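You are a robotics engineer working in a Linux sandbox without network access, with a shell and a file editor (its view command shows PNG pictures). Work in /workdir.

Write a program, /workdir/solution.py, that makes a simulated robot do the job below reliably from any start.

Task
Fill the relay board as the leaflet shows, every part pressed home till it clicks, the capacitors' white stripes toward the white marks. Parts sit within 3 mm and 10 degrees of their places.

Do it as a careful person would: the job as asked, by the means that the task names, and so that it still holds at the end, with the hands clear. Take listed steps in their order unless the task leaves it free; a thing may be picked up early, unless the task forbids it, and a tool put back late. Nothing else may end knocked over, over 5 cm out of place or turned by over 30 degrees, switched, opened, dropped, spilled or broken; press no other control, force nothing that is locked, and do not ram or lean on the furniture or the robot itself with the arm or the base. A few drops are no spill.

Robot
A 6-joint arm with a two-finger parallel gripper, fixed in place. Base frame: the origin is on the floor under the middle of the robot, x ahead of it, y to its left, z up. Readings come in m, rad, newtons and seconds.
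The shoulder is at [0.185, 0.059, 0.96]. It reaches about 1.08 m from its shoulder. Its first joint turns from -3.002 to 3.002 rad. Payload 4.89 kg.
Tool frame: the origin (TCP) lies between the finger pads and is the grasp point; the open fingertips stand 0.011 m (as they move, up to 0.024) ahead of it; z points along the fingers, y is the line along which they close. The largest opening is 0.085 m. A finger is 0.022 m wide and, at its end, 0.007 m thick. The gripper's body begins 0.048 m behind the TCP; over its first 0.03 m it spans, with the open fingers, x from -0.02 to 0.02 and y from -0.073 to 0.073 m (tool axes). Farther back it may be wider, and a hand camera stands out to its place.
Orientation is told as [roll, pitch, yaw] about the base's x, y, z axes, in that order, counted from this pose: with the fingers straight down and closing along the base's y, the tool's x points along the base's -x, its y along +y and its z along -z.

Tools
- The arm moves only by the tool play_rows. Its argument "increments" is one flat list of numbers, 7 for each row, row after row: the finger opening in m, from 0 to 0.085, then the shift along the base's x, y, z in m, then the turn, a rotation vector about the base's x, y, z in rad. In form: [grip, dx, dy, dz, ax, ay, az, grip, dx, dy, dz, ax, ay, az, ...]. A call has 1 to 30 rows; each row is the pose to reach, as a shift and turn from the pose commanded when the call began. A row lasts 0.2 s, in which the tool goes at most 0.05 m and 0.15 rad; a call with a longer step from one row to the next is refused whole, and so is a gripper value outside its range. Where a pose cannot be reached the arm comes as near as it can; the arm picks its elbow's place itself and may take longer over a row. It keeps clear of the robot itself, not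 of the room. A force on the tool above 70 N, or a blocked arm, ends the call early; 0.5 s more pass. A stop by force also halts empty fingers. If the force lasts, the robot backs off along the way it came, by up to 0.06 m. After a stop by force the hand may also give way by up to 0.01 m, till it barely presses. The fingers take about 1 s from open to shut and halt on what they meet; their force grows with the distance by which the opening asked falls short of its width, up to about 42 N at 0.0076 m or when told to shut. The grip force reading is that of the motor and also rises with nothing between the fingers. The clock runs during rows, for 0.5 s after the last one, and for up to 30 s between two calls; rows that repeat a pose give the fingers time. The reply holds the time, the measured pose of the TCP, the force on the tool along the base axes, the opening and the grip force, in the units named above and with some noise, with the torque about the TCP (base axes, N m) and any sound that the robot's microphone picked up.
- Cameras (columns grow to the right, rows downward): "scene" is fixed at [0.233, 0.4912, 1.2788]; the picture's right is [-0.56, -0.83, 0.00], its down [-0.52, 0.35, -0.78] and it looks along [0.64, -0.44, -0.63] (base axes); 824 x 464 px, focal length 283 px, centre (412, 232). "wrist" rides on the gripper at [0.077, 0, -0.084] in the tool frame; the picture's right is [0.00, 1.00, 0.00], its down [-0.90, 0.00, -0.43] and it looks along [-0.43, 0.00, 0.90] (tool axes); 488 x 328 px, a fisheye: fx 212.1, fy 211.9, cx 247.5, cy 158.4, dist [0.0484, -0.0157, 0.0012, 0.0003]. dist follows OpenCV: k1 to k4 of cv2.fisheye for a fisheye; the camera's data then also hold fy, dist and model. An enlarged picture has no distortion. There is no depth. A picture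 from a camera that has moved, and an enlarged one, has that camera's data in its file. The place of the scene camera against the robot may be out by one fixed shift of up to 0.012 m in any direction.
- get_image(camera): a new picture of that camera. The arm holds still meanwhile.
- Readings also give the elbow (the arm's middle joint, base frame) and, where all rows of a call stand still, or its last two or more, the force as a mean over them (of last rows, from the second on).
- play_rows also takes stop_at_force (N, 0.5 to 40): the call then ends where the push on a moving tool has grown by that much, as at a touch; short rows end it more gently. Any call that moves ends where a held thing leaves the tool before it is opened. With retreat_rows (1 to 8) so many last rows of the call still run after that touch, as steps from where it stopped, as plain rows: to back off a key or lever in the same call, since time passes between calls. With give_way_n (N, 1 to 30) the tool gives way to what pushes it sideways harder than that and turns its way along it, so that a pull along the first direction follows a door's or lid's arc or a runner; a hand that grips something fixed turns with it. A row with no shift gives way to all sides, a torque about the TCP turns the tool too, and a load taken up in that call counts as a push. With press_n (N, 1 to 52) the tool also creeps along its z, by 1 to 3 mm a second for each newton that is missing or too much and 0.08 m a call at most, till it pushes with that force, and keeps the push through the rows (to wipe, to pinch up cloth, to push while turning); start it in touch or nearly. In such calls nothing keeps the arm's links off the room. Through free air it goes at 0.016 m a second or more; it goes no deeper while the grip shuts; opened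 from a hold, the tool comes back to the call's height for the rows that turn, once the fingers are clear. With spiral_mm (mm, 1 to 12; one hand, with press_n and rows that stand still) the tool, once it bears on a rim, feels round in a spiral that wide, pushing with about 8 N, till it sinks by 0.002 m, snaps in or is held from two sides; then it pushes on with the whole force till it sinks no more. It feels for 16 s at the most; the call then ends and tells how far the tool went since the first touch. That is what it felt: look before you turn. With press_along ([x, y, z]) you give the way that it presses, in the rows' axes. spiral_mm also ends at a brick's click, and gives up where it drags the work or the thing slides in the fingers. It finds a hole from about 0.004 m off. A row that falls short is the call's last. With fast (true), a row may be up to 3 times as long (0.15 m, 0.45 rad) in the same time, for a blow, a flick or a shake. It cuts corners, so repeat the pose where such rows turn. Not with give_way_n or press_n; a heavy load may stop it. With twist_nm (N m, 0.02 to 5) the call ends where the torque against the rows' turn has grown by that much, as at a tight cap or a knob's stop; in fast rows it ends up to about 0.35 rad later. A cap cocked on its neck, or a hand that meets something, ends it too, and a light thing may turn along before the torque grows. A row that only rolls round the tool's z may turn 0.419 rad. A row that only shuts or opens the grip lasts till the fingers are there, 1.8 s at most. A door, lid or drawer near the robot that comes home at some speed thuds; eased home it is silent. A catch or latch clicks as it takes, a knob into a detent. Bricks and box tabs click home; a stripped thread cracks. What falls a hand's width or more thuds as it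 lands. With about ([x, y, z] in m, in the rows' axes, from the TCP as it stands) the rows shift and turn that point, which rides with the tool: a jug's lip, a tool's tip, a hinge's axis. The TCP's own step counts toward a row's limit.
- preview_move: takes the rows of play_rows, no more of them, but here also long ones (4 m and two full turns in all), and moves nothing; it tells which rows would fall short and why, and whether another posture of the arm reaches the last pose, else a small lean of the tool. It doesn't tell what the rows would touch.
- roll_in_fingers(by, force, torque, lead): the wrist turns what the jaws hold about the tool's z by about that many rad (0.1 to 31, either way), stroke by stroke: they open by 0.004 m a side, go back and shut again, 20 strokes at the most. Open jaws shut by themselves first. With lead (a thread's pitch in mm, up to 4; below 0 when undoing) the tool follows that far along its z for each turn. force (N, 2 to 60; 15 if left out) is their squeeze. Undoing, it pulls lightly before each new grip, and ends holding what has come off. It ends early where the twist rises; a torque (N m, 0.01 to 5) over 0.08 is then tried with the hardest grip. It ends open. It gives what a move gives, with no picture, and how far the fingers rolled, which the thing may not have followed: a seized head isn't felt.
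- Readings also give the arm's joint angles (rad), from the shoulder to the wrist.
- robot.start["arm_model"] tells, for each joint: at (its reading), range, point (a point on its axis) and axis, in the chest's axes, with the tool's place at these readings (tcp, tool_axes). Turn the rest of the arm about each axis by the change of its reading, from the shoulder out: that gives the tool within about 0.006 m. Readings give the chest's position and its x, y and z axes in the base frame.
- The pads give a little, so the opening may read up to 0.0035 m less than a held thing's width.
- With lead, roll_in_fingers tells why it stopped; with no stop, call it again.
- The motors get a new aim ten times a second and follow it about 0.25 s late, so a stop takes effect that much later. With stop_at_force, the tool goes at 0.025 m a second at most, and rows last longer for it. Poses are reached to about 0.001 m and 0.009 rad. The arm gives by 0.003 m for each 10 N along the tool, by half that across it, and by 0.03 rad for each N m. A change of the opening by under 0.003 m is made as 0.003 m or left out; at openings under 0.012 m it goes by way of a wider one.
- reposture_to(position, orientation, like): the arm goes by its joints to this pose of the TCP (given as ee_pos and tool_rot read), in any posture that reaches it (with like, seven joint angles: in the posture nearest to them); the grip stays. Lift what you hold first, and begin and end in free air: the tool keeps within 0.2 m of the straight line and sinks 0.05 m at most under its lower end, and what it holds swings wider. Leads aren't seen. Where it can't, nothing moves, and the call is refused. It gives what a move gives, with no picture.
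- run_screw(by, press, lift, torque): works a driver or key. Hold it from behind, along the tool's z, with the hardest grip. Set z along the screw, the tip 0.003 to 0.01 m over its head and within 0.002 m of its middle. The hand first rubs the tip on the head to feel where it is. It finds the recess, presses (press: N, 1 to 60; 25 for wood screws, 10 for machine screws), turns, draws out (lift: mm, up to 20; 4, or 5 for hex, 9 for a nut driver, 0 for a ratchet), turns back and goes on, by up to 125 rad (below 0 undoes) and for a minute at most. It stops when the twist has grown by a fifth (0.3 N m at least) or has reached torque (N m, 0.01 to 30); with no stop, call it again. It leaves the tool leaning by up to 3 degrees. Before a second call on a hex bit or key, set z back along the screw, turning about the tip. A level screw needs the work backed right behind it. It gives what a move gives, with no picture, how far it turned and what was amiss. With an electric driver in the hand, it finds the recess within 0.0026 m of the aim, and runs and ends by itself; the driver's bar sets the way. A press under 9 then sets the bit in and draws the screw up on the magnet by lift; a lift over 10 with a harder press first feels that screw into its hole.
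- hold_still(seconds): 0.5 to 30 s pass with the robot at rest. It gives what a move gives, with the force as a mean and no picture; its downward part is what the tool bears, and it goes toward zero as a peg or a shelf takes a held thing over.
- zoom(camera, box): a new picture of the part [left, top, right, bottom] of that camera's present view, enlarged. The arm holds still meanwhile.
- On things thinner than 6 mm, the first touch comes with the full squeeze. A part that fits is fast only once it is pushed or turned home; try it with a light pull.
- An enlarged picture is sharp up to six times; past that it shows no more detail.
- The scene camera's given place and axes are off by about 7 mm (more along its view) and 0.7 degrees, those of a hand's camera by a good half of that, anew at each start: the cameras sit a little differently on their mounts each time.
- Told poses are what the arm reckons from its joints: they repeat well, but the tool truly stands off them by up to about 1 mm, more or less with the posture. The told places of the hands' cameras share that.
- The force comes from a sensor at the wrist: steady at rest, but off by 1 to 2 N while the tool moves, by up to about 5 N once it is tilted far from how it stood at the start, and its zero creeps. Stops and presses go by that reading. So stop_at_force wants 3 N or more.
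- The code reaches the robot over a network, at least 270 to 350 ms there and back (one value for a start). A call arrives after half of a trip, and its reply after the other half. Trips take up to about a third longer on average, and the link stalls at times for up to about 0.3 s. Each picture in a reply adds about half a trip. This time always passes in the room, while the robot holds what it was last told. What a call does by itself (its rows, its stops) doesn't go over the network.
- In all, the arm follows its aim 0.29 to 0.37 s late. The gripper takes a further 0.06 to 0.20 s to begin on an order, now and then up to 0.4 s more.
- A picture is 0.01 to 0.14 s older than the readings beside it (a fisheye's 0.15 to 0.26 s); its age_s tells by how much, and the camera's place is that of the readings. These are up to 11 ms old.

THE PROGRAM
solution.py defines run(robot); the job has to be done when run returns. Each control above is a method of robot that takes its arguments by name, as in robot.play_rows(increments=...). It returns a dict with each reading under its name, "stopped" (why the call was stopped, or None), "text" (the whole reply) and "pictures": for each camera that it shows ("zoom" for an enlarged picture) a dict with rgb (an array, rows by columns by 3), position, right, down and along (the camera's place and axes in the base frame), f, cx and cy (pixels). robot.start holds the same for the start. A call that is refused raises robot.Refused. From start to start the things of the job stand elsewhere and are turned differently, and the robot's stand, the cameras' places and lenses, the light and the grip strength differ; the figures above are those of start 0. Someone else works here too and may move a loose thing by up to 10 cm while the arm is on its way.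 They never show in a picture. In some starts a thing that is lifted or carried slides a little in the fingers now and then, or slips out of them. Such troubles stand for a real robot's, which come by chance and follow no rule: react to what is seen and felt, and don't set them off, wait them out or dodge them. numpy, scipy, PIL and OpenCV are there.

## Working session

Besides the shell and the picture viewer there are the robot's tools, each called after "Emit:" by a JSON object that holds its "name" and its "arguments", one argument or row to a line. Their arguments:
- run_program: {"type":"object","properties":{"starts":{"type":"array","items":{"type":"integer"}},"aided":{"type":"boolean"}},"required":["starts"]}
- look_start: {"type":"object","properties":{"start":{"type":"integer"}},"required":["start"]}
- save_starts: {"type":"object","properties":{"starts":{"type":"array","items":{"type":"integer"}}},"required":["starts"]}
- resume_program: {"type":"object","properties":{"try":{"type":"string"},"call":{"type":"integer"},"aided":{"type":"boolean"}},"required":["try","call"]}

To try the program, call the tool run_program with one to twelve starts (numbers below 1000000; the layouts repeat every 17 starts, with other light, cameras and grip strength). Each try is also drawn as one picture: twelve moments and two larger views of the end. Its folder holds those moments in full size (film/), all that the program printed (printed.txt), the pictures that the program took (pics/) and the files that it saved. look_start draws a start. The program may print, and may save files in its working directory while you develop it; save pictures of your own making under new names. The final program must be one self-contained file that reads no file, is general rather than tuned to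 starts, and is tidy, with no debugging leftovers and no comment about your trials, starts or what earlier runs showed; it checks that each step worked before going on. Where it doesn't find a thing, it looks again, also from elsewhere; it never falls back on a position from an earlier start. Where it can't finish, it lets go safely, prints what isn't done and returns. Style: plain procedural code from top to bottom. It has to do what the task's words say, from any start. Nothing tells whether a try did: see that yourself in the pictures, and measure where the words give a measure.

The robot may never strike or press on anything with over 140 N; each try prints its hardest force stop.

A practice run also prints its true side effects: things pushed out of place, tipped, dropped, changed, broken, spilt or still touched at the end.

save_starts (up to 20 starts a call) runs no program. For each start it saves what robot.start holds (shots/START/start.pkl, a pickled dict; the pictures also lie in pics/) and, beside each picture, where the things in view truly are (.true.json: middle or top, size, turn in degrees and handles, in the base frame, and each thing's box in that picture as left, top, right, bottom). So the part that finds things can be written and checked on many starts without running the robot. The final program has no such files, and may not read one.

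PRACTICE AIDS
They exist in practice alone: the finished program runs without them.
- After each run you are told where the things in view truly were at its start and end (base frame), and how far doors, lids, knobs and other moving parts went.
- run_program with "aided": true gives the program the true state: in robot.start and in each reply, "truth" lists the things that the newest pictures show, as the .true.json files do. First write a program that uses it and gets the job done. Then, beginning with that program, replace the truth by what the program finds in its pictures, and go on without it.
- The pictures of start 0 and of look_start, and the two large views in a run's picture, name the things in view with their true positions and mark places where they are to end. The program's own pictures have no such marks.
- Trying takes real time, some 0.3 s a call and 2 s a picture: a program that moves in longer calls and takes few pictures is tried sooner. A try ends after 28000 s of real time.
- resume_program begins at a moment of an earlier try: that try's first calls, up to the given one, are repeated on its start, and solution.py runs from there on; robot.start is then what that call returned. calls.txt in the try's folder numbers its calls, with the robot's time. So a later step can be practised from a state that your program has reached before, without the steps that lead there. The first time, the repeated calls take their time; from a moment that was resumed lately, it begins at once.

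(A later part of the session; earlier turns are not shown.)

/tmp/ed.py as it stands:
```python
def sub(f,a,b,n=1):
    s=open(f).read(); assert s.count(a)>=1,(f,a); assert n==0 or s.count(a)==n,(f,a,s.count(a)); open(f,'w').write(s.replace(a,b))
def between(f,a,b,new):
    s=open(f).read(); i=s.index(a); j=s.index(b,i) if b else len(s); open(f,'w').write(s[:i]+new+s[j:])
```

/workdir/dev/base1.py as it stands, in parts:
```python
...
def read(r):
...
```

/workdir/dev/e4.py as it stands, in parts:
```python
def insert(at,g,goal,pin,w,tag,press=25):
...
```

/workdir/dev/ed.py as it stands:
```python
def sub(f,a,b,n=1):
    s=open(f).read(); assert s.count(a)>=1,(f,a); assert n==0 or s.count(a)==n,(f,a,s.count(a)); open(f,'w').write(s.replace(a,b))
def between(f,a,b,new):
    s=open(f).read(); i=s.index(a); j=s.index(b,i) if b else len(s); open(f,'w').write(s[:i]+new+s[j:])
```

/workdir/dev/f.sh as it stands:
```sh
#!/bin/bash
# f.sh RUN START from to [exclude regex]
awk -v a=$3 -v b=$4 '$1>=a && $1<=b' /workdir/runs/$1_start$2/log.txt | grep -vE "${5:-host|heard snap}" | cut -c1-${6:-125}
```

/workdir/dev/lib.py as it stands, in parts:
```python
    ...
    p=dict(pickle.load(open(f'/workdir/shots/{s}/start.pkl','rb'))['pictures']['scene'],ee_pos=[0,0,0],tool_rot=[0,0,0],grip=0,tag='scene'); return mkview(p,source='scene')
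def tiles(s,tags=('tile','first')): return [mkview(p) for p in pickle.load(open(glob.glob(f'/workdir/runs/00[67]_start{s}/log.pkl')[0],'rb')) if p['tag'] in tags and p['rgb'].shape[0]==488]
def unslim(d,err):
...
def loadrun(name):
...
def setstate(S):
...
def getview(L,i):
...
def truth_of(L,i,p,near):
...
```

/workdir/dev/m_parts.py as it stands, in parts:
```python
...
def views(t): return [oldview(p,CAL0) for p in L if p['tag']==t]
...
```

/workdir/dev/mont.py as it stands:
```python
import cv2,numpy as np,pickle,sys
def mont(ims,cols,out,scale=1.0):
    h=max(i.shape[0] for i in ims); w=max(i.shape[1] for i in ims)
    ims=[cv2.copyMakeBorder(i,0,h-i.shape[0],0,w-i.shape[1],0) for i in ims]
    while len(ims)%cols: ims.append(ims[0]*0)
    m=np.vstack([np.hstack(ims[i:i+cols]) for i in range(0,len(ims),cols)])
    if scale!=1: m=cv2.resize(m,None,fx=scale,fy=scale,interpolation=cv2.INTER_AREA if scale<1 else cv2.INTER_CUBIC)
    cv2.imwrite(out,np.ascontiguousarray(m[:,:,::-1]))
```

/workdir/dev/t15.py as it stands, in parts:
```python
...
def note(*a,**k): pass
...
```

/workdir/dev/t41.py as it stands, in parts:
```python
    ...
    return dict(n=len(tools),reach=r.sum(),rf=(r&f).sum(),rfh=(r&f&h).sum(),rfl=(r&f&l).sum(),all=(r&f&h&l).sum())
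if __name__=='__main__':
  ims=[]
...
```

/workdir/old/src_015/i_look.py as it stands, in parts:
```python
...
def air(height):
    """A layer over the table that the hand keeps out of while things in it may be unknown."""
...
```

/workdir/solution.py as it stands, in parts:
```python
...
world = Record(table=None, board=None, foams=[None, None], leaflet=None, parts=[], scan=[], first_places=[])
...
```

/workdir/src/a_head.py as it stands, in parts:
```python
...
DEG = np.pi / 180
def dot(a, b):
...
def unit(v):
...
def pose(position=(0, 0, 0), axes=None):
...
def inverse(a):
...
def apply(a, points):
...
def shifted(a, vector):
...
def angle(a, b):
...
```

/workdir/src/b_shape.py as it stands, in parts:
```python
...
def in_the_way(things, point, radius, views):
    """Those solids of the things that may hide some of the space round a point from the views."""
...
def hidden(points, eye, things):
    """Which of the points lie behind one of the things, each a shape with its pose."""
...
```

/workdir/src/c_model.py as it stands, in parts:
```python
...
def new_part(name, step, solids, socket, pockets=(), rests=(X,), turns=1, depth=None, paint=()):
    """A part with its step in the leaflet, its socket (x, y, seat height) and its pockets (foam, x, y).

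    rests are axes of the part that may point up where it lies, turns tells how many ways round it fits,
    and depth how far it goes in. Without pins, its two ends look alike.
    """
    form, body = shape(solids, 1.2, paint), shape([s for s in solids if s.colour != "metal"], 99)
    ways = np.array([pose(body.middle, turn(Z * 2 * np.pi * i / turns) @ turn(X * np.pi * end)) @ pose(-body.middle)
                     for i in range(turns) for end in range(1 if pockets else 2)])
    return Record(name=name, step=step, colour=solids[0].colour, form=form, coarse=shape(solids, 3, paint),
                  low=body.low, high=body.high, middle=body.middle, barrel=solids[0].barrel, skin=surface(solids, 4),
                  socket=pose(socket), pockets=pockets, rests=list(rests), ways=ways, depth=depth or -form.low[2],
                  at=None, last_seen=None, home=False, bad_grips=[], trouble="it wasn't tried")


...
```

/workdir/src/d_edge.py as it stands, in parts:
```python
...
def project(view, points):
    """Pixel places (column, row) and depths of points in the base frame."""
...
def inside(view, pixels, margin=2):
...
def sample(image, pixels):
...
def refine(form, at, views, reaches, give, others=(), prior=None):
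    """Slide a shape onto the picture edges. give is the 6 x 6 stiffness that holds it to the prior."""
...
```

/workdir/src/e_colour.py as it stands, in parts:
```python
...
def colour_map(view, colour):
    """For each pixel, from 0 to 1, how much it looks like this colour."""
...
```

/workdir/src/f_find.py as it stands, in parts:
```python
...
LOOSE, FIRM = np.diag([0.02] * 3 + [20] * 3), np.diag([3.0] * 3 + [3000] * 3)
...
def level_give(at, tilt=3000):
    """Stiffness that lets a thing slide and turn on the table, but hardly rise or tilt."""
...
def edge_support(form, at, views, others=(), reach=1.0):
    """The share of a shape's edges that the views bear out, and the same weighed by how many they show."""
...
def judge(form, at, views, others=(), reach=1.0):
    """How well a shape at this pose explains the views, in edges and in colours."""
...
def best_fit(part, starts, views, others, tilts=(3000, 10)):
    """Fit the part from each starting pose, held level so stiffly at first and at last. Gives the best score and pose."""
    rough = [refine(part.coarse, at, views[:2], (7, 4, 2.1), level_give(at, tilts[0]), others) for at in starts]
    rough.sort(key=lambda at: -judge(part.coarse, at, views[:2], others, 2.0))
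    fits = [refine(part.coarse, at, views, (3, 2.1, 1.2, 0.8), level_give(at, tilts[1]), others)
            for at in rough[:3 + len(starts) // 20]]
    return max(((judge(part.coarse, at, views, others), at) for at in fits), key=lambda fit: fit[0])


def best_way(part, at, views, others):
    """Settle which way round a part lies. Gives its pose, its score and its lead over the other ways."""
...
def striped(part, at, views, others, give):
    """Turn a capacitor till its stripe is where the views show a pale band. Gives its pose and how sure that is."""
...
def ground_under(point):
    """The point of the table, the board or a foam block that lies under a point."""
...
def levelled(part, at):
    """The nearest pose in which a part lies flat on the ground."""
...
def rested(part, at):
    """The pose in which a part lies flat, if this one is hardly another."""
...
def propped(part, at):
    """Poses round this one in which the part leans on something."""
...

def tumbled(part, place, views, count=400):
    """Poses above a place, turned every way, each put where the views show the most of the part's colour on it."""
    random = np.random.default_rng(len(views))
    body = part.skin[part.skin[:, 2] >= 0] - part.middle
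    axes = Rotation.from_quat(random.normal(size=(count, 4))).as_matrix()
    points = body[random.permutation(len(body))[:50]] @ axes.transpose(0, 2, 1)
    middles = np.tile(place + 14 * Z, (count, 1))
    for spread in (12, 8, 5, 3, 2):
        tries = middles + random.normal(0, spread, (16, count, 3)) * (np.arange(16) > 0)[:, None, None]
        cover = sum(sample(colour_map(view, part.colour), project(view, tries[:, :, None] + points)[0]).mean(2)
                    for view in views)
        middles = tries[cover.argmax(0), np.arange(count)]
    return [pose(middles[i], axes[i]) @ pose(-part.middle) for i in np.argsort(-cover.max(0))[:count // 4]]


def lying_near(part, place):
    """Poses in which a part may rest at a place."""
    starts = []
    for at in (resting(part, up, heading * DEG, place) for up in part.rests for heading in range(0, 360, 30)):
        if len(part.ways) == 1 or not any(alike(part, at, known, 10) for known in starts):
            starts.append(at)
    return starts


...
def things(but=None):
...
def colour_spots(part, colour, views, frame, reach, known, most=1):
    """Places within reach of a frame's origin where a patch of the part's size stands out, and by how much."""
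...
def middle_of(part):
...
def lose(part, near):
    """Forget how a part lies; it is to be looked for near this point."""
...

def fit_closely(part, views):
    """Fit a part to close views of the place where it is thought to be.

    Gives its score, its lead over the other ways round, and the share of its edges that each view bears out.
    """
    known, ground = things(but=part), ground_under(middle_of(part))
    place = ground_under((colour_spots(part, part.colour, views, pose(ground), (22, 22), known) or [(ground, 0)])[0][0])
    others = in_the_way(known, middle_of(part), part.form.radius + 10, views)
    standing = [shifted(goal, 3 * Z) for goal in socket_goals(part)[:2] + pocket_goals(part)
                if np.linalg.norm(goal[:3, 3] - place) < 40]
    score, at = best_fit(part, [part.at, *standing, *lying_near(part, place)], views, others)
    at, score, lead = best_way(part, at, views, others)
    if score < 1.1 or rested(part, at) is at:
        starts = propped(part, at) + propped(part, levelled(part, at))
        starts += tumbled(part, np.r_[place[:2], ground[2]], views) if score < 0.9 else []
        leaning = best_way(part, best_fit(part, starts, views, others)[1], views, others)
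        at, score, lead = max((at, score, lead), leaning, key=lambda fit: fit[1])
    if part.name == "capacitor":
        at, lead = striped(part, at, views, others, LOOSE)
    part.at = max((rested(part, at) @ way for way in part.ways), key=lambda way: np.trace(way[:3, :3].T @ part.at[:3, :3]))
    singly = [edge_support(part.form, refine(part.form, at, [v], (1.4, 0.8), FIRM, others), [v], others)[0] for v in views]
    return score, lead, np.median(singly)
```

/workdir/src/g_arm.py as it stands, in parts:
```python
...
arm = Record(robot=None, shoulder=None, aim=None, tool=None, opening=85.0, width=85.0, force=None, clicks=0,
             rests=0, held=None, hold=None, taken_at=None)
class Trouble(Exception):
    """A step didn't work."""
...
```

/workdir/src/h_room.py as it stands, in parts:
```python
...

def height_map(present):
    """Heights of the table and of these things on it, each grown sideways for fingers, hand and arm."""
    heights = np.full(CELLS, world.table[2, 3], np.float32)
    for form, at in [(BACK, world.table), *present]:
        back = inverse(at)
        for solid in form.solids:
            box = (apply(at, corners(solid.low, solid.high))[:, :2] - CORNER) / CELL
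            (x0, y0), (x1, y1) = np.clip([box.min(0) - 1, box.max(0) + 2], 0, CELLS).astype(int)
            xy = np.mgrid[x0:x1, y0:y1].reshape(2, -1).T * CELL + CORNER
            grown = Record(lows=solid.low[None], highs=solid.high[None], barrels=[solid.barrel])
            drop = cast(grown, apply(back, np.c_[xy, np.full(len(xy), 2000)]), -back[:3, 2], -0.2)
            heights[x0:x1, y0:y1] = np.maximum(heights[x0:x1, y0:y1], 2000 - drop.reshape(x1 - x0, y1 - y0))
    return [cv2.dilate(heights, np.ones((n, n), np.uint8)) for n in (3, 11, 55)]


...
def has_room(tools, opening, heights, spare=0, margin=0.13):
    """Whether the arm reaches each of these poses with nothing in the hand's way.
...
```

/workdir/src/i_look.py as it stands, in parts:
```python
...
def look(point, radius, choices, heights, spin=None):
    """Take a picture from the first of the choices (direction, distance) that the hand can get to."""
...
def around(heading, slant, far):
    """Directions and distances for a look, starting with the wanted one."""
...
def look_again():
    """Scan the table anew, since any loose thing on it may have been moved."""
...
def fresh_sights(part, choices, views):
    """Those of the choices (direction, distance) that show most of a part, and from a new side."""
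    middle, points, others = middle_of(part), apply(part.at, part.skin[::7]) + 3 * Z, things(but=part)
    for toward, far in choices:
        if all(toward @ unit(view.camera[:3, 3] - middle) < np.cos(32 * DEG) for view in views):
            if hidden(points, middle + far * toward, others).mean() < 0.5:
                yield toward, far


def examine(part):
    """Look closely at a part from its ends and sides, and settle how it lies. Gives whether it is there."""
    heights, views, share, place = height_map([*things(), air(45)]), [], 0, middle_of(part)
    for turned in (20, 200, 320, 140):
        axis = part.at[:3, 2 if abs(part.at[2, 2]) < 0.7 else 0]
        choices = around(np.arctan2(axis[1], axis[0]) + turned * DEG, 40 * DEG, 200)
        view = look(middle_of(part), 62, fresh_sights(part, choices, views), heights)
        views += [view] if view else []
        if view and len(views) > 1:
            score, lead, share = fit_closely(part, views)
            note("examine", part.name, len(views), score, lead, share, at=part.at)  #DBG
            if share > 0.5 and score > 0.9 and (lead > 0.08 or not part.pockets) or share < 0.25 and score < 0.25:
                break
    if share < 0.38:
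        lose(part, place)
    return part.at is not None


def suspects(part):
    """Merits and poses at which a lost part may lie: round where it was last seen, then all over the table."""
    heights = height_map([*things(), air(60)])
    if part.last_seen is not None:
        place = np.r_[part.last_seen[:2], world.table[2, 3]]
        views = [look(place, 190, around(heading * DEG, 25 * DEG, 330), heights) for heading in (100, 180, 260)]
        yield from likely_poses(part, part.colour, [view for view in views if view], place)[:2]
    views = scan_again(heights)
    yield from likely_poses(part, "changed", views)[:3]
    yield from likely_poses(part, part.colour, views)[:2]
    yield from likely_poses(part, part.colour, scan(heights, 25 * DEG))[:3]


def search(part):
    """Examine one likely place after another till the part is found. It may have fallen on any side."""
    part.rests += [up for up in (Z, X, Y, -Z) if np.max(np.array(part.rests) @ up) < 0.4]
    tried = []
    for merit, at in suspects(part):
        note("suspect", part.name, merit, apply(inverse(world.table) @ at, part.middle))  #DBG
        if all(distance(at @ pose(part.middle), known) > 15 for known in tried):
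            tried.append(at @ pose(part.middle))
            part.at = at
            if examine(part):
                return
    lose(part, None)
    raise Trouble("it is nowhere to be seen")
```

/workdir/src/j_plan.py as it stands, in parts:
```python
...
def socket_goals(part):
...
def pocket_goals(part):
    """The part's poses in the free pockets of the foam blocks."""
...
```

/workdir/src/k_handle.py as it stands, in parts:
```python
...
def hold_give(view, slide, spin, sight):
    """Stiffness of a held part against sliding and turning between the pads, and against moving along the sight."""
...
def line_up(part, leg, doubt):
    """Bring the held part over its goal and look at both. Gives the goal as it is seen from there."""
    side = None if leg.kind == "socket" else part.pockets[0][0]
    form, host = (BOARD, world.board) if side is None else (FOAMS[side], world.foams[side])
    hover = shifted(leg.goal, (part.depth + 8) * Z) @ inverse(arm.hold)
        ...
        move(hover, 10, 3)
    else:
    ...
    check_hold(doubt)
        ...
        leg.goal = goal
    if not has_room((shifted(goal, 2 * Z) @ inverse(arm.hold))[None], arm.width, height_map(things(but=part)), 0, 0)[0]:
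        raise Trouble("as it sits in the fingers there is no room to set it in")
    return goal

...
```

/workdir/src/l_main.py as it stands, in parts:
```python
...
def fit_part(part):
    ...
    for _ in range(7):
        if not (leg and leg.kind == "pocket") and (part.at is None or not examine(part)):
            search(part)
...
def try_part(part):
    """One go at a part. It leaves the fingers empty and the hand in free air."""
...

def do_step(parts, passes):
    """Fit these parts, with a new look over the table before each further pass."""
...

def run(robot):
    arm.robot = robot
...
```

```bash
cd /workdir; export OMP_NUM_THREADS=1 OPENBLAS_NUM_THREADS=1; cat > dev/t48.py <<'EOF'
from lib import *
D2=[np.diag(d) for d in ([1,1,1,1],[1,-1,-1,1],[-1,1,-1,1],[-1,-1,1,1])]
def err(p,a,good): return np.linalg.norm(apply(a-good,p.middle)),min(angle(a@d,good) for d in D2)/DEG
def trial(p,V,good):
    known=things(but=p); others=in_the_way(known, middle_of(p), p.form.radius + 10, V); ground=ground_under(middle_of(p))
    S=tumbled(p,ground+[5,-5,0],V); E=np.array([err(p,a,good) for a in S]); k=np.argsort(E[:,1])[:4]
    out=[]
    for reaches in ((7,4,2.1),(7,7,4,4,2.1),(4,4,4,2.1,2.1)):
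        R=[refine(p.coarse,a,V[:2],reaches,level_give(a,10),others) for a in S]; F=np.array([err(p,a,good) for a in R]); J=np.array([judge(p.coarse,a,V[:2],others,2.) for a in R]); o=np.argsort(-J)
        g=np.flatnonzero((F[o,0]<3)&(F[o,1]<8)); out.append(g[:4].tolist())
    print(p.name,'medpos',np.median(E[:,0]).round(1),'best',E[k].round().astype(int).tolist(),out,flush=True)
for s in map(int,sys.argv[1:]):
    L=loadrun(f'016_start{s}'); done=set()
    for e in L['log']:
        if e['txt'].startswith('examine') and float(e['txt'].split()[-3])>.8:
            setstate(e['state']); p=next(p for p in world.parts if p.at is not None and np.allclose(p.at,e['at']))
            if p.name in done or p.barrel: continue
            done.add(p.name); n=int(e['txt'].split()[-4]); trial(p,[getview(L,i) for i in range(e['nviews']-n,e['nviews'])],p.at)
EOF
python3 dev/t48.py 10
```

```text
orange relay medpos 6.3 best [[3, 32], [17, 40], [4, 43], [23, 44]] [[], [], []]
blue relay medpos 6.3 best [[2, 27], [6, 40], [7, 42], [9, 47]] [[], [0], [0]]
yellow fuse medpos 4.5 best [[4, 25], [3, 27], [5, 36], [4, 37]] [[], [], []]
green fuse medpos 6.4 best [[6, 28], [3, 29], [4, 30], [3, 36]] [[], [], []]
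red fuse medpos 3.6 best [[1, 20], [3, 27], [4, 29], [3, 32]] [[0], [0, 1, 2, 3], [0, 5]]
blue fuse medpos 3.1 best [[2, 40], [2, 41], [2, 43], [2, 50]] [[], [], []]
fuse cover medpos 13.6 best [[11, 11], [8, 20], [11, 43], [9, 45]] [[], [0], []]
heat sink medpos 8.3 best [[11, 14], [11, 17], [10, 19], [9, 26]] [[], [], []]
timer medpos 5.9 best [[7, 14], [5, 26], [8, 31], [7, 33]] [[], [], []]
2-way plug medpos 5.0 best [[4, 20], [4, 22], [5, 28], [3, 30]] [[], [0], []]
3-way plug medpos 5.1 best [[8, 11], [7, 16], [7, 18], [9, 40]] [[], [1], []]
4-way plug medpos 6.3 best [[5, 7], [8, 15], [2, 19], [7, 23]] [[], [], [0]]
```

```bash
cd /workdir; export OMP_NUM_THREADS=1 OPENBLAS_NUM_THREADS=1; cat > /tmp/e.py <<'EOF'
exec(open('/workdir/dev/ed.py').read())
between('src/f_find.py','def tumbled(','def lying_near(','''def tumbled(part, place, views, others):
    """Poses above a place, turned every way, each moved to where the views show the part's colour and edges."""
    random, count = np.random.default_rng(int(abs(views[-1].camera).sum())), 150
    body = part.skin[part.skin[:, 2] >= 0] - part.middle
    axes = Rotation.from_quat(random.normal(size=(count, 4))).as_matrix()
    points = 1.2 * body[random.permutation(len(body))[:100]] @ axes.transpose(0, 2, 1)
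    middles = np.tile(place + 14 * Z, (count, 1))
    for spread in (12, 8, 5, 3, 2):
        tries = middles + random.normal(0, spread, (16, count, 3)) * (np.arange(16) > 0)[:, None, None]
        cover = sum(sample(colour_map(view, part.colour), project(view, tries[:, :, None] + points)[0]).mean(2)
                    for view in views)
        middles = tries[cover.argmax(0), np.arange(count)]
    poses = [pose(middle, a) @ pose(-part.middle) for middle, a in zip(middles, axes)]
    return [refine(part.coarse, at, views[:2], (7, 7), LOOSE, others) for at in poses]


''')
sub('dev/t47.py','tumbled(p,ground+[5,-5,0],V)','tumbled(p,ground+[5,-5,0],V,others)')
EOF
python3 /tmp/e.py; python3 dev/t47.py 4 10
```

```text
150 yellow fuse OK 1.33/1.33 2.8+6.3s | 163 yellow fuse OK 1.37/1.32 2.7+6.3s | 165 yellow fuse OK 1.35/1.31 3.0+6.8s | 167 yellow fuse OK 1.37/1.33 2.5+6.3s | 339 yellow fuse BAD 0.44/1.30 2.3+6.0s | 
 orange relay OK 1.28/1.19 2.9+7.6s |  blue relay OK 1.39/1.40 2.9+6.9s |  yellow fuse OK 1.31/1.31 2.7+5.9s |  green fuse OK 1.47/1.28 2.7+5.7s |  red fuse OK 1.55/1.53 2.6+5.5s |  blue fuse OK 1.52/1.41 2.4+5.1s |  fuse cover OK 0.99/1.18 2.9+5.8s |  heat sink OK 0.82/0.81 3.7+7.3s |  capacitor OK 1.26/1.23 2.9+6.6s |  timer OK 1.21/1.23 2.6+6.3s |  red knob OK 1.80/1.63 2.1+4.5s |  white knob OK 1.33/1.23 2.1+4.4s |  2-way plug OK 1.31/1.34 2.3+5.4s |  3-way plug OK 1.41/1.37 2.5+6.2s |  4-way plug OK 1.27/1.24 3.1+6.4s | 
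 orange relay BAD 0.82/1.25 2.9+6.8s |  blue relay BAD 0.93/1.25 2.7+6.8s |  yellow fuse OK 1.44/1.44 2.3+4.9s |  green fuse OK 1.41/1.39 2.5+5.3s |  red fuse OK 1.44/1.45 2.0+4.7s |  blue fuse OK 1.65/1.58 2.3+4.8s |  fuse cover BAD 0.85/1.09 2.8+6.1s |  heat sink OK 1.11/1.04 2.9+6.1s |  capacitor OK 1.22/1.16 2.9+7.6s |  timer BAD 0.64/1.05 2.6+6.0s |  red knob OK 1.88/1.51 1.9+4.1s |  white knob OK 1.51/1.32 2.0+4.3s |  2-way plug OK 1.35/1.21 2.1+5.1s |  3-way plug OK 1.37/1.37 2.6+5.8s |  4-way plug OK 1.36/1.38 2.5+5.7s | 
```

```bash
cd /workdir; export OMP_NUM_THREADS=1 OPENBLAS_NUM_THREADS=1; cat > /tmp/e.py <<'EOF'
exec(open('/workdir/dev/ed.py').read())
between('src/f_find.py','def fit_closely(',None,'''def fit_closely(part, views):
    """Fit a part to close views of the place where it is thought to be.

    Gives its score, its lead over the other ways round, and the share of its edges that each view bears out.
    """
    known, ground = things(but=part), ground_under(middle_of(part))
    spots = colour_spots(part, part.colour, views, pose(ground), (22, 22), known)
    place = ground_under(spots[0][0]) if spots else ground
    others = in_the_way(known, middle_of(part), part.form.radius + 10, views)

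    def fit(starts, tilt=3000):
        at, score, lead = best_way(part, best_fit(part, starts, views, others, (tilt, 10))[1], views, others)
        return score, lead, at.tolist()

    standing = [shifted(goal, 3 * Z) for goal in socket_goals(part)[:2] + pocket_goals(part)
                if np.linalg.norm(goal[:3, 3] - place) < 40]
    best = fit([part.at, *standing, *lying_near(part, place)])
    at = np.array(best[2])
    if best[0] < 1.1 or rested(part, at) is at:
        best = max(best, fit(propped(part, at) + propped(part, levelled(part, at))))
    if spots and best[0] < (0.7 if len(views) < 3 else 0.9):
        best = max(best, fit(tumbled(part, place, views, others), 10))
    score, lead, at = *best[:2], np.array(best[2])
    if part.name == "capacitor":
        at, lead = striped(part, at, views, others, LOOSE)
    part.at = min((rested(part, at) @ way for way in part.ways), key=lambda way: angle(way, part.at))
    singly = [refine(part.form, at, [view], (1.4, 0.8), FIRM, others) for view in views]
    return score, lead, np.median([edge_support(part.form, a, [view], others)[0] for a, view in zip(singly, views)])
''')
# a record instead of tuples
sub('src/f_find.py','''    def fit(starts, tilt=3000):
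        at, score, lead = best_way(part, best_fit(part, starts, views, others, (tilt, 10))[1], views, others)
        return score, lead, at.tolist()
''','''    def better(known, starts, tilt=3000):
        fit = best_way(part, best_fit(part, starts, views, others, (tilt, 10))[1], views, others)
        return known if known and known[1] > fit[1] else fit
''')
between('src/f_find.py','    best = fit([part.at','    if part.name == "capacitor"','''    at, score, lead = better(None, [part.at, *standing, *lying_near(part, place)])
    if score < 1.1 or rested(part, at) is at:
        at, score, lead = better((at, score, lead), propped(part, at) + propped(part, levelled(part, at)))
    if spots and score < (0.7 if len(views) < 3 else 0.9):
        at, score, lead = better((at, score, lead), tumbled(part, place, views, others), 10)
''')
sub('src/f_find.py','def better(known, starts','def better(so_far, starts')
sub('src/f_find.py','return known if known and known[1] > fit[1] else fit','return so_far if so_far and so_far[1] > fit[1] else fit')
sub('src/f_find.py','"""Fit the part from each starting pose, held level so stiffly at first and at last. Gives the best score and pose."""','"""Fit the part from each start, held level so stiffly at first and at last. Gives the best score and its pose."""')
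sub('src/i_look.py','''    middle, points, others = middle_of(part), apply(part.at, part.skin[::7]) + 3 * Z, things(but=part)
''','''    middle, points, others = middle_of(part), apply(part.at, part.skin[::7]), things(but=part)
    points[:, 2] = np.maximum(points[:, 2], ground_under(middle)[2]) + 3
''')
between('src/i_look.py','def examine(','def suspects(','''def examine(part):
    """Look closely at a part from its ends and sides, and settle how it lies.

    Gives whether it is clearly there. If not, the fit is kept as a guess.
    """
    heights, views, match, place = height_map([*things(), air(45)]), [], 0, middle_of(part)
    for turned in (20, 200, 320, 140):
        axis = part.at[:3, 2 if abs(part.at[2, 2]) < 0.7 else 0]
        choices = around(np.arctan2(axis[1], axis[0]) + turned * DEG, 40 * DEG, 200)
        view = look(middle_of(part), 62, fresh_sights(part, choices, views), heights)
        views += [view] if view else []
        if view and len(views) > 1:
            score, lead, share = fit_closely(part, views)
            note("examine", part.name, len(views), score, lead, share, at=part.at)  #DBG
            match = min(score / 0.62, share / 0.46)
            if share > 0.5 and score > 0.9 and (lead > 0.08 or not part.pockets) or share < 0.25 and score < 0.25:
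                break
    if match < 1:
        part.guesses.append((match, part.at))
        lose(part, place)
    return part.at is not None


''')
sub('src/i_look.py','''    lose(part, None)
    raise Trouble("it is nowhere to be seen")''','''    match, part.at = max(part.guesses, key=lambda guess: guess[0], default=(0, None))
    if match < 0.8:
        lose(part, None)
        raise Trouble("it is nowhere to be seen")''')
sub('src/c_model.py','bad_grips=[], trouble','guesses=[], bad_grips=[], trouble')
sub('src/l_main.py','''        if not (leg and leg.kind == "pocket")''','''        part.guesses = []
        if not (leg and leg.kind == "pocket")''')
between('src/l_main.py','def do_step(','def run(','''def is_due(part):
    """Whether a part is still to be fitted. The cover waits for all the fuses."""
    waits = part.name == "fuse cover" and not all(p.home for p in world.parts if p.name.endswith("fuse"))
    return not part.home and not waits


def do_step(parts, passes):
    """Fit these parts, with a new look over the table before each further pass."""
    for number in range(passes):
        if number and any(map(is_due, parts)):
            note("LOOK AGAIN")  #DBG
            look_again()
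        for part in parts:
            for _ in range(3):
                if is_due(part):
                    try_part(part)


''')
EOF
python3 /tmp/e.py; python3 dev/ve.py 016 16:150r 16:163r 16:339r 16:167r; dev/f.sh 016 16 548 575 "heard snap"; grep -n "capacitor" runs/016_start0/log.txt | cut -c1-100
```

```text
[1.33 0.43 0.81]
16:150r ([0.608, 0.114, 0.754], 90.0, 90) [607.83 113.58 755.23] [ 0.61 -0.8   0.01]
[1.37 0.48 0.82]
16:163r ([0.608, 0.114, 0.754], 90.0, 90) [607.78 113.58 755.09] [ 0.6  -0.8   0.01]
[1.38 0.44 0.81]
16:339r ([0.608, 0.114, 0.754], 90.0, 90) [607.72 113.47 755.12] [ 0.6  -0.8   0.02]
[1.36 0.42 0.78]
16:167r ([0.608, 0.114, 0.754], 90.0, 90) [607.79 113.63 755.16] [ 0.6 -0.8  0. ]
548 laid 0.21 [0.40 -0.60 1.20]
554 examine 3-way plug 2 1.43 0.59 0.80
554 LEG 3-way plug socket 45.00 False 12.00
557 before grip 0.90 [0.18 0.31 -0.07 -0.13 0.06 -0.14]
559 gripped 24.66 25.00 [-1.34 -2.34 -1.65] [0.01 0.30 0.21 -0.26 0.06 -0.06]
562 hold [0.59 0.58] [0.22 0.23 -0.07 -0.17 0.02 -0.01]
563 host 0.81 [0.12 -0.01 -0.16 0.16 -0.25 -0.98]
563 TROUBLE 3-way plug as it sits in the fingers there is no room to set it in
566 laid 1.80 [-1.30 -2.30 -0.20]
120:286 examine capacitor 2 1.30 0.28 0.78
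121:286 LEG capacitor table 95.00 False 12.00
125:298 examine capacitor 2 1.42 0.23 0.80
126:298 LEG capacitor socket 50.00 False 12.00
133:313 examine capacitor 2 1.26 0.25 0.79
134:313 LEG capacitor socket 55.00 False 12.00
153:338 TROUBLE capacitor it didn't go in
155:349 examine capacitor 2 1.02 0.09 0.62
156:349 LEG capacitor socket 50.00 True 12.00
175:374 TROUBLE capacitor it didn't go in
177:384 examine capacitor 2 1.30 0.17 0.77
178:384 LEG capacitor table 95.00 False 12.00
182:398 examine capacitor 2 1.23 0.27 0.77
183:398 LEG capacitor socket 50.00 False 12.00
```

```bash
cd /workdir; export OMP_NUM_THREADS=1 OPENBLAS_NUM_THREADS=1; cat > /tmp/e.py <<'EOF'
exec(open('/workdir/dev/ed.py').read())
sub('src/h_room.py' if 'def height_map' in open('src/h_room.py').read() else 'src/g_arm.py','def height_map(present):','def height_map(present, growth=(3, 11, 55)):')
sub('src/h_room.py','for n in (3, 11, 55)]','for n in growth]')
sub('src/k_handle.py','''    if not has_room((shifted(goal, 2 * Z) @ inverse(arm.hold))[None], arm.width, height_map(things(but=part)), 0, 0)[0]:
''','''    heights = height_map(things(but=part), (1, 5, 41))
    if not has_room((shifted(goal, 2.5 * Z) @ inverse(arm.hold))[None], arm.width, heights, 0, 0)[0]:
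''')
EOF
python3 /tmp/e.py; dev/f.sh 016 0 313 376 "xxx" | cut -c1-110; cat dev/vh.py
```

```text
313 examine capacitor 2 1.26 0.25 0.79
313 LEG capacitor socket 55.00 False 12.00
315 before grip 0.80 [0.07 0.08 -0.18 -0.10 0.17 -0.20]
317 gripped 25.10 24.80 [1.14 -0.26 2.10] [0.45 0.02 -0.43 0.07 -0.21 -0.25]
320 hold [0.43 0.49 0.49] [0.07 -0.34 -0.05 0.14 0.06 0.00]
321 host 0.65 [-0.04 0.19 -0.05 -0.14 0.14 -1.23]
322 pushed [0.84 -0.02 6.37] [0.80 -4.60 4.30] 0
323 lifted False [0.60 -4.80 -0.90]
325 hold [0.46 0.53] [-0.21 0.11 0.90 -0.06 0.90 -0.01]
326 host 0.64 [-0.16 -0.27 -0.19 -0.19 0.17 -0.75]
327 pushed [1.38 0.35 6.91] [-0.60 -5.80 4.10] 0
328 lifted False [0.70 -4.70 -0.40]
330 hold [0.48 0.56] [-0.40 -0.06 0.05 -0.01 0.99 -0.00]
331 host 0.64 [-0.25 -0.17 0.06 -0.28 0.19 0.74]
332 pushed [0.60 0.16 6.29] [-1.10 -3.80 4.40] 0
333 lifted False [0.70 -5.30 -0.70]
335 hold [0.56 0.56] [-0.02 -0.02 0.02 -0.00 0.05 -0.00]
336 host 0.65 [0.01 -0.27 -0.27 -0.16 0.09 0.55]
337 pushed [0.27 0.18 6.36] [-1.90 -5.40 4.90] 0
338 lifted False [1.40 -4.80 -1.20]
338 TROUBLE capacitor it didn't go in
341 laid 0.50 [1.00 -0.20 2.50]
349 examine capacitor 2 1.02 0.09 0.62
349 LEG capacitor socket 50.00 True 12.00
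351 before grip 0.72 [-0.37 0.25 -0.13 -0.43 -0.29 0.14]
353 gripped 25.10 24.40 [0.55 -0.48 2.71] [0.49 -0.17 -0.14 0.04 -0.15 0.16]
356 hold [0.41 0.53] [-0.11 0.52 0.13 -0.43 -0.12 110.43]
357 host 0.52 [0.09 -0.03 -0.22 -0.65 -0.47 4.41]
358 pushed [-0.82 0.54 6.89] [-1.00 1.00 3.00] 0
359 lifted False [-0.40 -1.00 1.40]
361 hold [0.47 0.48] [-0.12 0.01 -0.16 0.01 0.01 -0.00]
362 host 0.51 [0.36 -0.19 -0.01 -0.36 0.62 2.09]
363 pushed [1.60 0.52 6.31] [-0.40 -4.10 3.00] 0
364 lifted False [0.10 -1.60 1.40]
366 hold [0.49 0.49] [-0.04 0.01 -0.00 -0.01 0.01 -0.00]
367 host 0.52 [0.22 -0.19 -0.01 -0.28 0.73 1.65]
368 pushed [-0.95 0.33 6.33] [-1.20 0.80 3.80] 0
369 lifted False [0.20 -1.00 1.20]
371 hold [0.49 0.49] [-0.14 0.01 0.07 -0.01 0.01 0.00]
372 host 0.55 [0.34 -0.29 0.35 -0.26 0.83 3.21]
373 pushed [0.15 -0.73 6.19] [-0.20 -1.70 2.80] 0
374 lifted False [-0.30 -1.50 1.10]
374 TROUBLE capacitor it didn't go in
# vh.py run:call ...  -> in-hand fits
from lib import *
ims=[]
for a in sys.argv[1:]:
    name,calls=a.split(':'); L=loadrun(name)
    for c in map(int,calls.split(',')):
        e=next(e for e in L['log'] if e['call']==c and e['txt'].startswith('hold')); setstate(e['state']); v=getview(L,e['nviews']-1); p=arm.held
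        ims.append(label(draw(v,[(p.form,e['at'])],(apply(e['at'],p.middle),p.form.radius+3),330),f'{c} {p.name}'))
mont(ims,4,'/workdir/v/a.png')
```

```bash
cd /workdir; export OMP_NUM_THREADS=1 OPENBLAS_NUM_THREADS=1; python3 dev/vh.py 016_start0:320,335,356,371; python3 - <<'EOF'
import sys; sys.path.insert(0,'/workdir/dev')
from lib import *
L=loadrun('016_start0')
for c in (313,320,325,335,349,356,371,384,398):
    e=next(e for e in L['log'] if e['call']==c and 'at' in e); setstate(e['state']); p=world.parts[11]; t=truth_of(L,e['nviews']-1,p,apply(e['at'],p.middle))
    a=e['at']; print(c,t and (t['centre'],t['yaw'],t['tilt']),apply(a,p.form.middle),'yaw',round(np.arctan2(a[1,0],a[0,0])/DEG,1),'tilt',round(np.arccos(a[2,2])/DEG,1),a[2,:3])
EOF
```

```text
313 ([0.659, -0.402, 0.752], -127.0, 90) [ 659.31 -401.16  752.19] yaw -37.3 tilt 90.0 [ 1.   -0.04  0.  ]
320 ([0.65, -0.032, 0.794], -97.0, 1) [649.98 -31.9  794.15] yaw -90.2 tilt 0.2 [0. 0. 1.]
325 ([0.65, -0.031, 0.794], -97.0, 0) [649.96 -30.73 793.98] yaw -90.7 tilt 0.5 [-0.01  0.01  1.  ]
335 ([0.65, -0.032, 0.793], -96.0, 1) [649.53 -31.85 792.78] yaw -90.2 tilt 0.7 [ 0.01 -0.    1.  ]
349 ([0.659, -0.398, 0.753], 143.0, 90) [ 659.3  -398.04  752.19] yaw 143.0 tilt 90.0 [0.95 0.31 0.  ]
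356 ([0.65, -0.033, 0.795], -86.0, 0) [650.57 -31.63 794.86] yaw 20.9 tilt 0.5 [-0.01 -0.    1.  ]
371 ([0.649, -0.032, 0.794], 163.0, 1) [650.34 -32.7  794.39] yaw -90.3 tilt 0.6 [ 0.   -0.01  1.  ]
384 ([0.661, -0.399, 0.753], 142.0, 90) [ 660.85 -398.95  752.19] yaw 141.8 tilt 90.0 [0.99 0.15 0.  ]
398 ([0.672, -0.392, 0.752], -120.0, 90) [ 671.91 -391.9   752.19] yaw -120.0 tilt 90.0 [0.99 0.15 0.  ]
```

View /workdir/v/a.png

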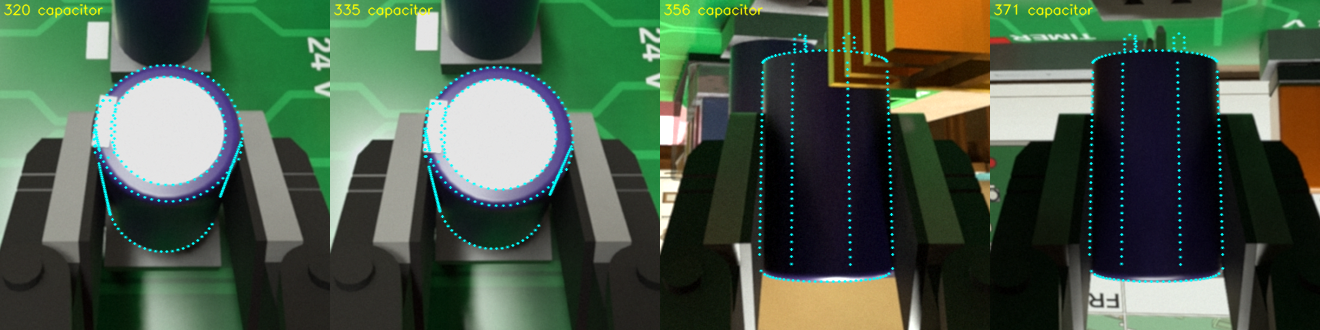

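```bash
cd /workdir; export OMP_NUM_THREADS=1 OPENBLAS_NUM_THREADS=1; cat > dev/t49.py <<'EOF'
from lib import *
import os
def capholds():
    for d in sorted(glob.glob('runs/01[4679]_start*')+glob.glob('runs/02*_start*')):
        if not os.path.exists(d+'/log.pkl'): continue
        try: L=loadrun(d[5:])
        except Exception as x: continue
        for e in L['log']:
            if e['txt'].startswith('hold') and e['state']['held'] in (10,11):
                setstate(e['state']); p=arm.held; v=getview(L,e['nviews']-1); t=truth_of(L,e['nviews']-1,p,apply(e['at'],p.middle))
                if t and t['tilt']<10:
                    arm.tool,arm.hold,arm.width=e['tool'],e['hold'],v.width
                    yield d[5:].replace('_start',':'),e,p,v,t
def yawerr(a,t): return (np.arctan2(a[1,0],a[0,0])/DEG-t['yaw']+180)%360-180
def fine(at,views,others):
    angles=np.arange(-180,180)*DEG; out=np.c_[np.sin(angles),-np.cos(angles),0*angles]; scores=np.zeros((2,360))
    for view in views:
        eye=view.camera[:3,3]
        for radius,z,normals in ((10.5,40.2,Z),(11.3,40.2,Z),(12.5,12,out),(12.5,28,out)):
            points=apply(at,radius*out+z*Z); pixels=project(view,points)[0]
            seen=(dot(normals@at[:3,:3].T,unit(eye-points))>0.2)&inside(view,pixels)&~hidden(points,eye,[*view.hand,*others])
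            pale=np.log(sample(view.smooth,pixels[None])[0,:,1]+8); half=round(np.arcsin(5.05/radius)/DEG)
            rise=sum((np.roll(pale,-k)-np.roll(pale,k))*(np.roll(seen,-k)&np.roll(seen,k)) for k in (1,2,4))/3
            scores+=[np.roll(rise,half),-np.roll(rise,-half)]
    return scores
if __name__=='__main__':
  for n,e,p,v,t in capholds():
    prior=arm.tool@arm.hold; others=in_the_way(things(but=p),apply(prior,p.middle),40,[v])
    at=refine(p.form,prior,[v],(1,.6,.4),hold_give(v,2,4500,5),others); sc=fine(at,[v],others); s=sc.sum(0); k=s.argmax(); k2=160+s[160:201].argmax()
    print(n,e['call'],'M2' if inverse(arm.hold)[2,0]<-.1 else 'M1',f'prior {yawerr(prior,t):.0f} logged {yawerr(e["at"],t):.0f} | best {k-180} {s[k]:.2f} near {k2-180} {sc[:,k2]} -> {yawerr(at,t)+k2-180:.1f}')
EOF
python3 dev/t49.py
```

```text
014:0 315 M1 prior 2 logged 18 | best 0 1.31 near 0 [1.3  0.01] -> 1.9
014:0 320 M1 prior 18 logged 12 | best -16 1.78 near -16 [1.76 0.02] -> 1.9
014:0 325 M1 prior 12 logged 28 | best -10 1.59 near -10 [1.57 0.03] -> 2.3
014:0 330 M1 prior 28 logged 169 | best -25 1.86 near 12 [-0.   0.1] -> 40.0
014:0 347 M1 prior 0 logged 128 | best 2 1.18 near 2 [1.13 0.05] -> 2.2
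014:0 365 M1 prior -3 logged 124 | best 5 1.04 near 5 [0.97 0.07] -> 2.1
014:0 382 M1 prior 4 logged 122 | best -2 1.43 near -2 [ 1.45 -0.02] -> 1.9
014:0 403 M1 prior 3 logged 123 | best -1 1.36 near -1 [ 1.4  -0.04] -> 1.9
014:0 423 M1 prior 2 logged 2 | best -1 1.33 near -1 [1.23 0.1 ] -> 1.1
014:0 428 M1 prior 3 logged 2 | best -1 1.33 near -1 [1.17 0.16] -> 1.6
014:0 433 M1 prior 2 logged 2 | best -6 1.41 near -6 [0.17 1.24] -> -3.9
014:1 359 M1 prior 3 logged -1 | best -6 1.36 near -6 [0.17 1.18] -> -3.0
014:1 375 M1 prior 2 logged 1 | best 1 1.55 near 1 [1.55 0.01] -> 3.2
014:16 414 M1 prior -0 logged -3 | best -4 1.30 near -4 [0.18 1.12] -> -4.2
014:16 419 M1 prior -2 logged -2 | best -1 1.33 near -1 [0.14 1.18] -> -2.9
014:16 453 M1 prior -0 logged 0 | best -4 1.40 near -4 [0.17 1.24] -> -4.1
014:2 431 M1 prior 0 logged -63 | best -2 2.26 near -2 [-0.04  2.3 ] -> -2.0
014:2 436 M1 prior -63 logged -64 | best 61 2.39 near -13 [0.14 0.21] -> -76.3
014:2 441 M1 prior -65 logged -64 | best 62 2.37 near -13 [0.17 0.2 ] -> -77.6
014:2 446 M1 prior -63 logged -62 | best 61 2.50 near -14 [0.2  0.17] -> -76.8
014:2 451 M1 prior -63 logged -65 | best 60 2.42 near -14 [0.15 0.19] -> -76.6
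014:2 456 M1 prior -65 logged -64 | best 62 2.42 near -12 [0.15 0.2 ] -> -76.5
014:2 476 M1 prior -0 logged -2 | best -3 2.28 near -3 [-0.05  2.34] -> -3.2
014:2 481 M1 prior -2 logged -63 | best -1 2.28 near -1 [-0.05  2.33] -> -2.7
014:2 486 M1 prior -63 logged -64 | best 61 2.38 near -15 [0.19 0.17] -> -77.9
014:2 491 M1 prior -64 logged -2 | best 62 2.40 near -14 [0.16 0.16] -> -78.0
014:2 496 M1 prior -3 logged -3 | best 0 2.31 near 0 [-0.05  2.36] -> -2.7
014:2 501 M1 prior -2 logged -2 | best 0 2.30 near 0 [-0.06  2.35] -> -1.7
014:2 523 M1 prior -1 logged -2 | best -2 2.30 near -2 [-0.04  2.33] -> -2.9
014:2 528 M1 prior -1 logged -2 | best -1 2.38 near -1 [-0.01  2.39] -> -2.3
014:2 533 M1 prior -1 logged -1 | best -1 2.29 near -1 [-0.06  2.36] -> -2.4
014:2 538 M1 prior -2 logged -1 | best -1 2.43 near -1 [-0.04  2.47] -> -2.7
014:2 543 M1 prior -2 logged -2 | best -1 2.34 near -1 [-0.08  2.41] -> -2.7
014:2 548 M1 prior -2 logged -2 | best -1 2.34 near -1 [-0.01  2.35] -> -2.9
014:2 569 M1 prior -1 logged -1 | best -1 2.17 near -1 [-0.16  2.33] -> -1.9
014:3 419 M1 prior -158 logged 0 | best 157 2.73 near 16 [-0.03  0.07] -> -142.0
014:3 453 M1 prior -2 logged -2 | best 0 2.20 near 0 [-0.08  2.28] -> -1.8
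014:3 458 M1 prior -3 logged -0 | best 0 2.16 near 0 [-0.09  2.25] -> -2.9
014:5 267 M1 prior 0 logged -1 | best 2 1.59 near 2 [ 1.61 -0.02] -> 2.2
014:5 291 M1 prior 1 logged 128 | best -5 1.68 near -5 [0.12 1.57] -> -3.7
014:5 316 M1 prior 2 logged 154 | best -5 1.88 near -5 [0.07 1.81] -> -3.0
014:5 341 M1 prior 1 logged 154 | best -5 1.87 near -5 [0.08 1.79] -> -4.0
014:6 338 M1 prior -1 logged -64 | best -1 2.40 near -1 [0.04 2.36] -> -2.1
014:6 343 M1 prior -64 logged -64 | best 62 2.41 near -14 [0.18 0.15] -> -78.1
014:6 348 M1 prior -63 logged -27 | best 62 2.44 near -14 [0.17 0.16] -> -77.0
014:6 353 M1 prior -27 logged -27 | best 25 2.23 near 20 [-0.12  0.29] -> -7.1
014:6 358 M1 prior -27 logged -144 | best 24 2.27 near 20 [-0.13  0.4 ] -> -6.7
014:9 416 M1 prior 2 logged 122 | best 1 1.70 near 1 [1.7 0. ] -> 3.0
014:9 435 M1 prior 1 logged 122 | best 2 1.70 near 2 [ 1.71 -0.01] -> 3.1
014:9 457 M1 prior 4 logged 3 | best -1 1.51 near -1 [1.47 0.04] -> 2.9
014:9 462 M1 prior 2 logged 2 | best 0 1.67 near 0 [1.58 0.08] -> 2.1
014:9 467 M1 prior 3 logged 3 | best 0 1.66 near 0 [1.58 0.08] -> 2.8
014:9 472 M1 prior 3 logged 2 | best 0 1.60 near 0 [1.54 0.05] -> 2.5
014:9 477 M1 prior 2 logged 2 | best 0 1.55 near 0 [1.49 0.06] -> 1.9
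014:9 482 M1 prior 2 logged 2 | best 0 1.52 near 0 [1.47 0.04] -> 2.1
014:9 519 M1 prior 1 logged 0 | best 0 2.94 near 0 [0.96 1.97] -> 1.0
014:9 524 M1 prior -0 logged 0 | best 0 3.82 near 0 [1.29 2.52] -> -0.0
016:0 304 M1 prior 1 logged 1 | best 1 1.18 near 1 [1.17 0.  ] -> 2.0
016:0 320 M1 prior 7 logged 7 | best -5 1.24 near -5 [ 1.29 -0.05] -> 1.8
016:0 325 M1 prior 6 logged 6 | best -4 1.37 near -4 [1.33 0.04] -> 2.3
016:0 330 M1 prior 6 logged 6 | best -3 1.17 near -3 [ 1.22 -0.04] -> 2.9
016:0 335 M1 prior 6 logged 6 | best -4 1.29 near -4 [1.27 0.02] -> 1.8
016:0 356 M2 prior -4 logged 107 | best 124 0.41 near 14 [0.  0.4] -> 9.9
016:0 361 M2 prior 107 logged 107 | best 82 0.53 near 13 [0.09 0.28] -> 120.1
016:0 366 M2 prior 106 logged 106 | best 84 0.53 near 4 [0.19 0.21] -> 110.2
016:0 371 M2 prior 107 logged 107 | best 86 0.50 near 12 [0.06 0.31] -> 118.7
016:0 406 M1 prior 3 logged 3 | best -1 1.18 near -1 [1.14 0.04] -> 1.9
016:10 266 M1 prior 2 logged 2 | best -6 1.18 near -6 [0.1  1.08] -> -3.8
016:10 281 M2 prior -0 logged -0 | best 1 5.26 near 1 [2.15 3.11] -> 0.8
016:12 280 M1 prior 2 logged 2 | best -5 1.73 near -5 [0.17 1.56] -> -2.8
016:12 297 M1 prior 1 logged 1 | best 2 1.73 near 2 [ 1.76 -0.03] -> 3.1
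016:16 427 M1 prior 2 logged 2 | best 1 1.42 near 1 [ 1.46 -0.04] -> 2.9
016:16 461 M1 prior 2 logged 2 | best -6 1.70 near -6 [0.17 1.53] -> -4.0
016:4 322 M1 prior 1 logged 1 | best 1 1.59 near 1 [1.59 0.  ] -> 2.0
016:4 338 M1 prior 1 logged 1 | best 2 1.62 near 2 [ 1.65 -0.03] -> 3.1
016:9 290 M1 prior 2 logged 2 | best 0 1.53 near 0 [1.49 0.04] -> 2.0
016:9 323 M1 prior 2 logged 2 | best -1 2.72 near -1 [1.2  1.52] -> 0.9
017:5 255 M1 prior -0 logged -0 | best 2 1.60 near 2 [ 1.63 -0.02] -> 1.9
017:6 129 M1 prior -0 logged -0 | best -2 2.38 near -2 [0.15 2.24] -> -2.0
017:9 135 M1 prior 3 logged 3 | best 0 1.58 near 0 [1.55 0.04] -> 2.9
```

```bash
cd /workdir; export OMP_NUM_THREADS=1 OPENBLAS_NUM_THREADS=1; cat > dev/t50.py <<'EOF'
from t49 import *
def fine(at,views,others,ks=(2,3,5,8)):
    angles=np.arange(-180,180)*DEG; out=np.c_[np.sin(angles),-np.cos(angles),0*angles]; scores=np.zeros((2,360))
    for view in views:
        eye=view.camera[:3,3]
        for radius,z,normals,half in ((10.4,40.2,Z,26),(11.3,40.2,Z,24),(12.5,12,out,24),(12.5,28,out,24)):
            points=apply(at,radius*out+z*Z); pixels=project(view,points)[0]
            seen=(dot(normals@at[:3,:3].T,unit(eye-points))>0.2)&inside(view,pixels)&~hidden(points,eye,[*view.hand,*others])
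            pale=np.log(sample(view.smooth,pixels[None])[0,:,1]+8)
            rise=np.mean([(np.roll(pale,-k)-np.roll(pale,k)).clip(-1,1)*(np.roll(seen,-k)&np.roll(seen,k)) for k in ks],0)
            scores+=[np.roll(rise,half),-np.roll(rise,-half)]
    s=scores.min(0)+0.5*scores.sum(0); k=s.argmax()
    return k-180,s[k],s[k]-s[np.cos(angles-angles[k])<.5].max()
if __name__=='__main__':
  E=[]
  for n,e,p,v,t in capholds():
    prior=arm.tool@arm.hold; others=in_the_way(things(but=p),apply(prior,p.middle),40,[v])
    at=refine(p.form,prior,[v],(1,.6,.4),hold_give(v,2,4500,5),others); k,s,lead=fine(at,[v],others); E.append(((yawerr(at,t)+k+180)%360-180,s,lead))
  E=np.array(E); print(E[:,0].round().astype(int).tolist()); print(E[:,2].round(1).tolist())
  for d in sorted(glob.glob('runs/01[467]_start*')):
    try: L=loadrun(d[5:])
    except Exception: continue
    o=[]
    for e in L['log']:
        if e['txt'].startswith('examine capacitor'):
            setstate(e['state']); p=next(p for p in world.parts if p.at is not None and np.allclose(p.at,e['at'])); n=int(e['txt'].split()[2]); V=[getview(L,i) for i in range(e['nviews']-n,e['nviews'])]
            others=in_the_way(things(but=p),middle_of(p),40,V); a,l0=striped(p,p.at,V,others,LOOSE); k,s,lead=fine(a,V,others); o.append(f'{l0*10:.1f}:{k}/{lead:.1f}')
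    print(d[5:],*o)
EOF
python3 dev/t50.py
```

```text
[-1, -1, -1, 0, 0, 0, -1, -1, -1, 0, -1, 0, -1, -1, -1, -1, 2, 2, 1, 2, 1, 1, 1, 1, 1, 1, 0, 1, 1, 2, 2, 1, 1, 1, 2, 1, 2, 1, -2, -2, 0, -1, 1, 0, 1, 0, 0, -1, -1, -1, -2, -1, 0, -1, -1, 0, 1, -2, -1, 0, 0, 0, 120, -171, 84, -169, 0, -1, 1, -1, -1, -1, -1, -1, -1, -1, -1, -2, 0, -1]
[1.9, 2.3, 2.0, 2.2, 2.0, 1.8, 2.0, 1.9, 2.2, 1.8, 2.5, 2.3, 2.1, 2.0, 2.0, 2.2, 2.9, 3.0, 3.0, 3.2, 3.0, 3.1, 3.1, 2.9, 2.9, 3.0, 2.8, 2.8, 3.0, 3.0, 3.0, 3.0, 2.9, 2.9, 2.8, 3.5, 2.3, 2.2, 2.3, 2.7, 2.8, 2.7, 3.1, 3.1, 3.1, 2.8, 2.8, 2.3, 2.1, 2.2, 2.4, 2.4, 2.3, 2.2, 2.2, 3.8, 4.6, 1.7, 1.6, 1.6, 1.5, 1.6, 0.2, 0.0, 0.0, 0.0, 2.0, 2.0, 3.5, 2.7, 2.8, 2.2, 2.8, 2.3, 2.0, 2.3, 3.9, 2.2, 3.1, 2.2]
014_start0 2.8:0/3.2 2.1:0/2.3 4.3:-3/3.8 4.3:-2/3.5 2.2:0/1.6 2.0:-1/1.6 1.9:0/2.3 2.2:1/2.6 3.7:1/2.6 4.3:0/3.7 2.5:-2/2.7 4.0:0/3.0 5.0:-2/3.8
014_start1 2.6:-1/2.4 2.9:-2/3.3
014_start16 2.8:1/2.7 2.1:1/3.2 3.0:2/3.1 1.7:2/3.6
014_start2 0.7:2/1.9 2.5:-1/2.3 4.8:0/4.6 2.8:0/2.8 4.5:1/4.7 2.8:-2/2.3 4.9:1/4.7 4.3:0/3.6 2.5:3/2.7 4.7:3/5.3
014_start3 1.5:0/3.0 0.1:-40/0.1 0.9:5/1.3 2.8:2/2.5 2.9:-1/3.3 1.8:0/4.5 2.6:-4/3.5
014_start5 1.1:3/1.9 1.0:1/2.1 1.6:2/2.6 1.8:1/3.4 0.6:-4/2.1 0.5:4/1.5 0.7:4/2.2 0.4:4/1.1 0.5:5/1.8 0.8:3/2.6
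014_start6 1.9:0/2.6 4.9:1/5.3
014_start9 2.8:-1/3.0 2.6:-1/3.3 3.0:-1/3.3 0.5:-3/1.1 1.1:-2/1.9 7.7:0/9.0 8.4:0/9.7
016_start0 2.9:0/3.2 1.8:0/2.6 2.2:1/2.6 1.2:6/1.6 1.6:0/2.0 2.7:-3/2.4
016_start10 1.5:0/2.0 2.4:0/3.2 7.2:-1/8.6
016_start12 1.7:1/3.2 1.7:-1/3.3
016_start16 2.2:2/2.6 1.7:3/3.2 0.7:4/1.4
016_start4 2.8:1/3.4 2.4:-1/2.5 2.3:-1/2.7
016_start5
016_start6
016_start9 2.7:-2/2.6 8.0:1/9.6 8.5:0/9.9
017_start5 2.0:1/2.8
017_start6 1.9:-1/2.6
017_start9 2.9:-3/3.0
```

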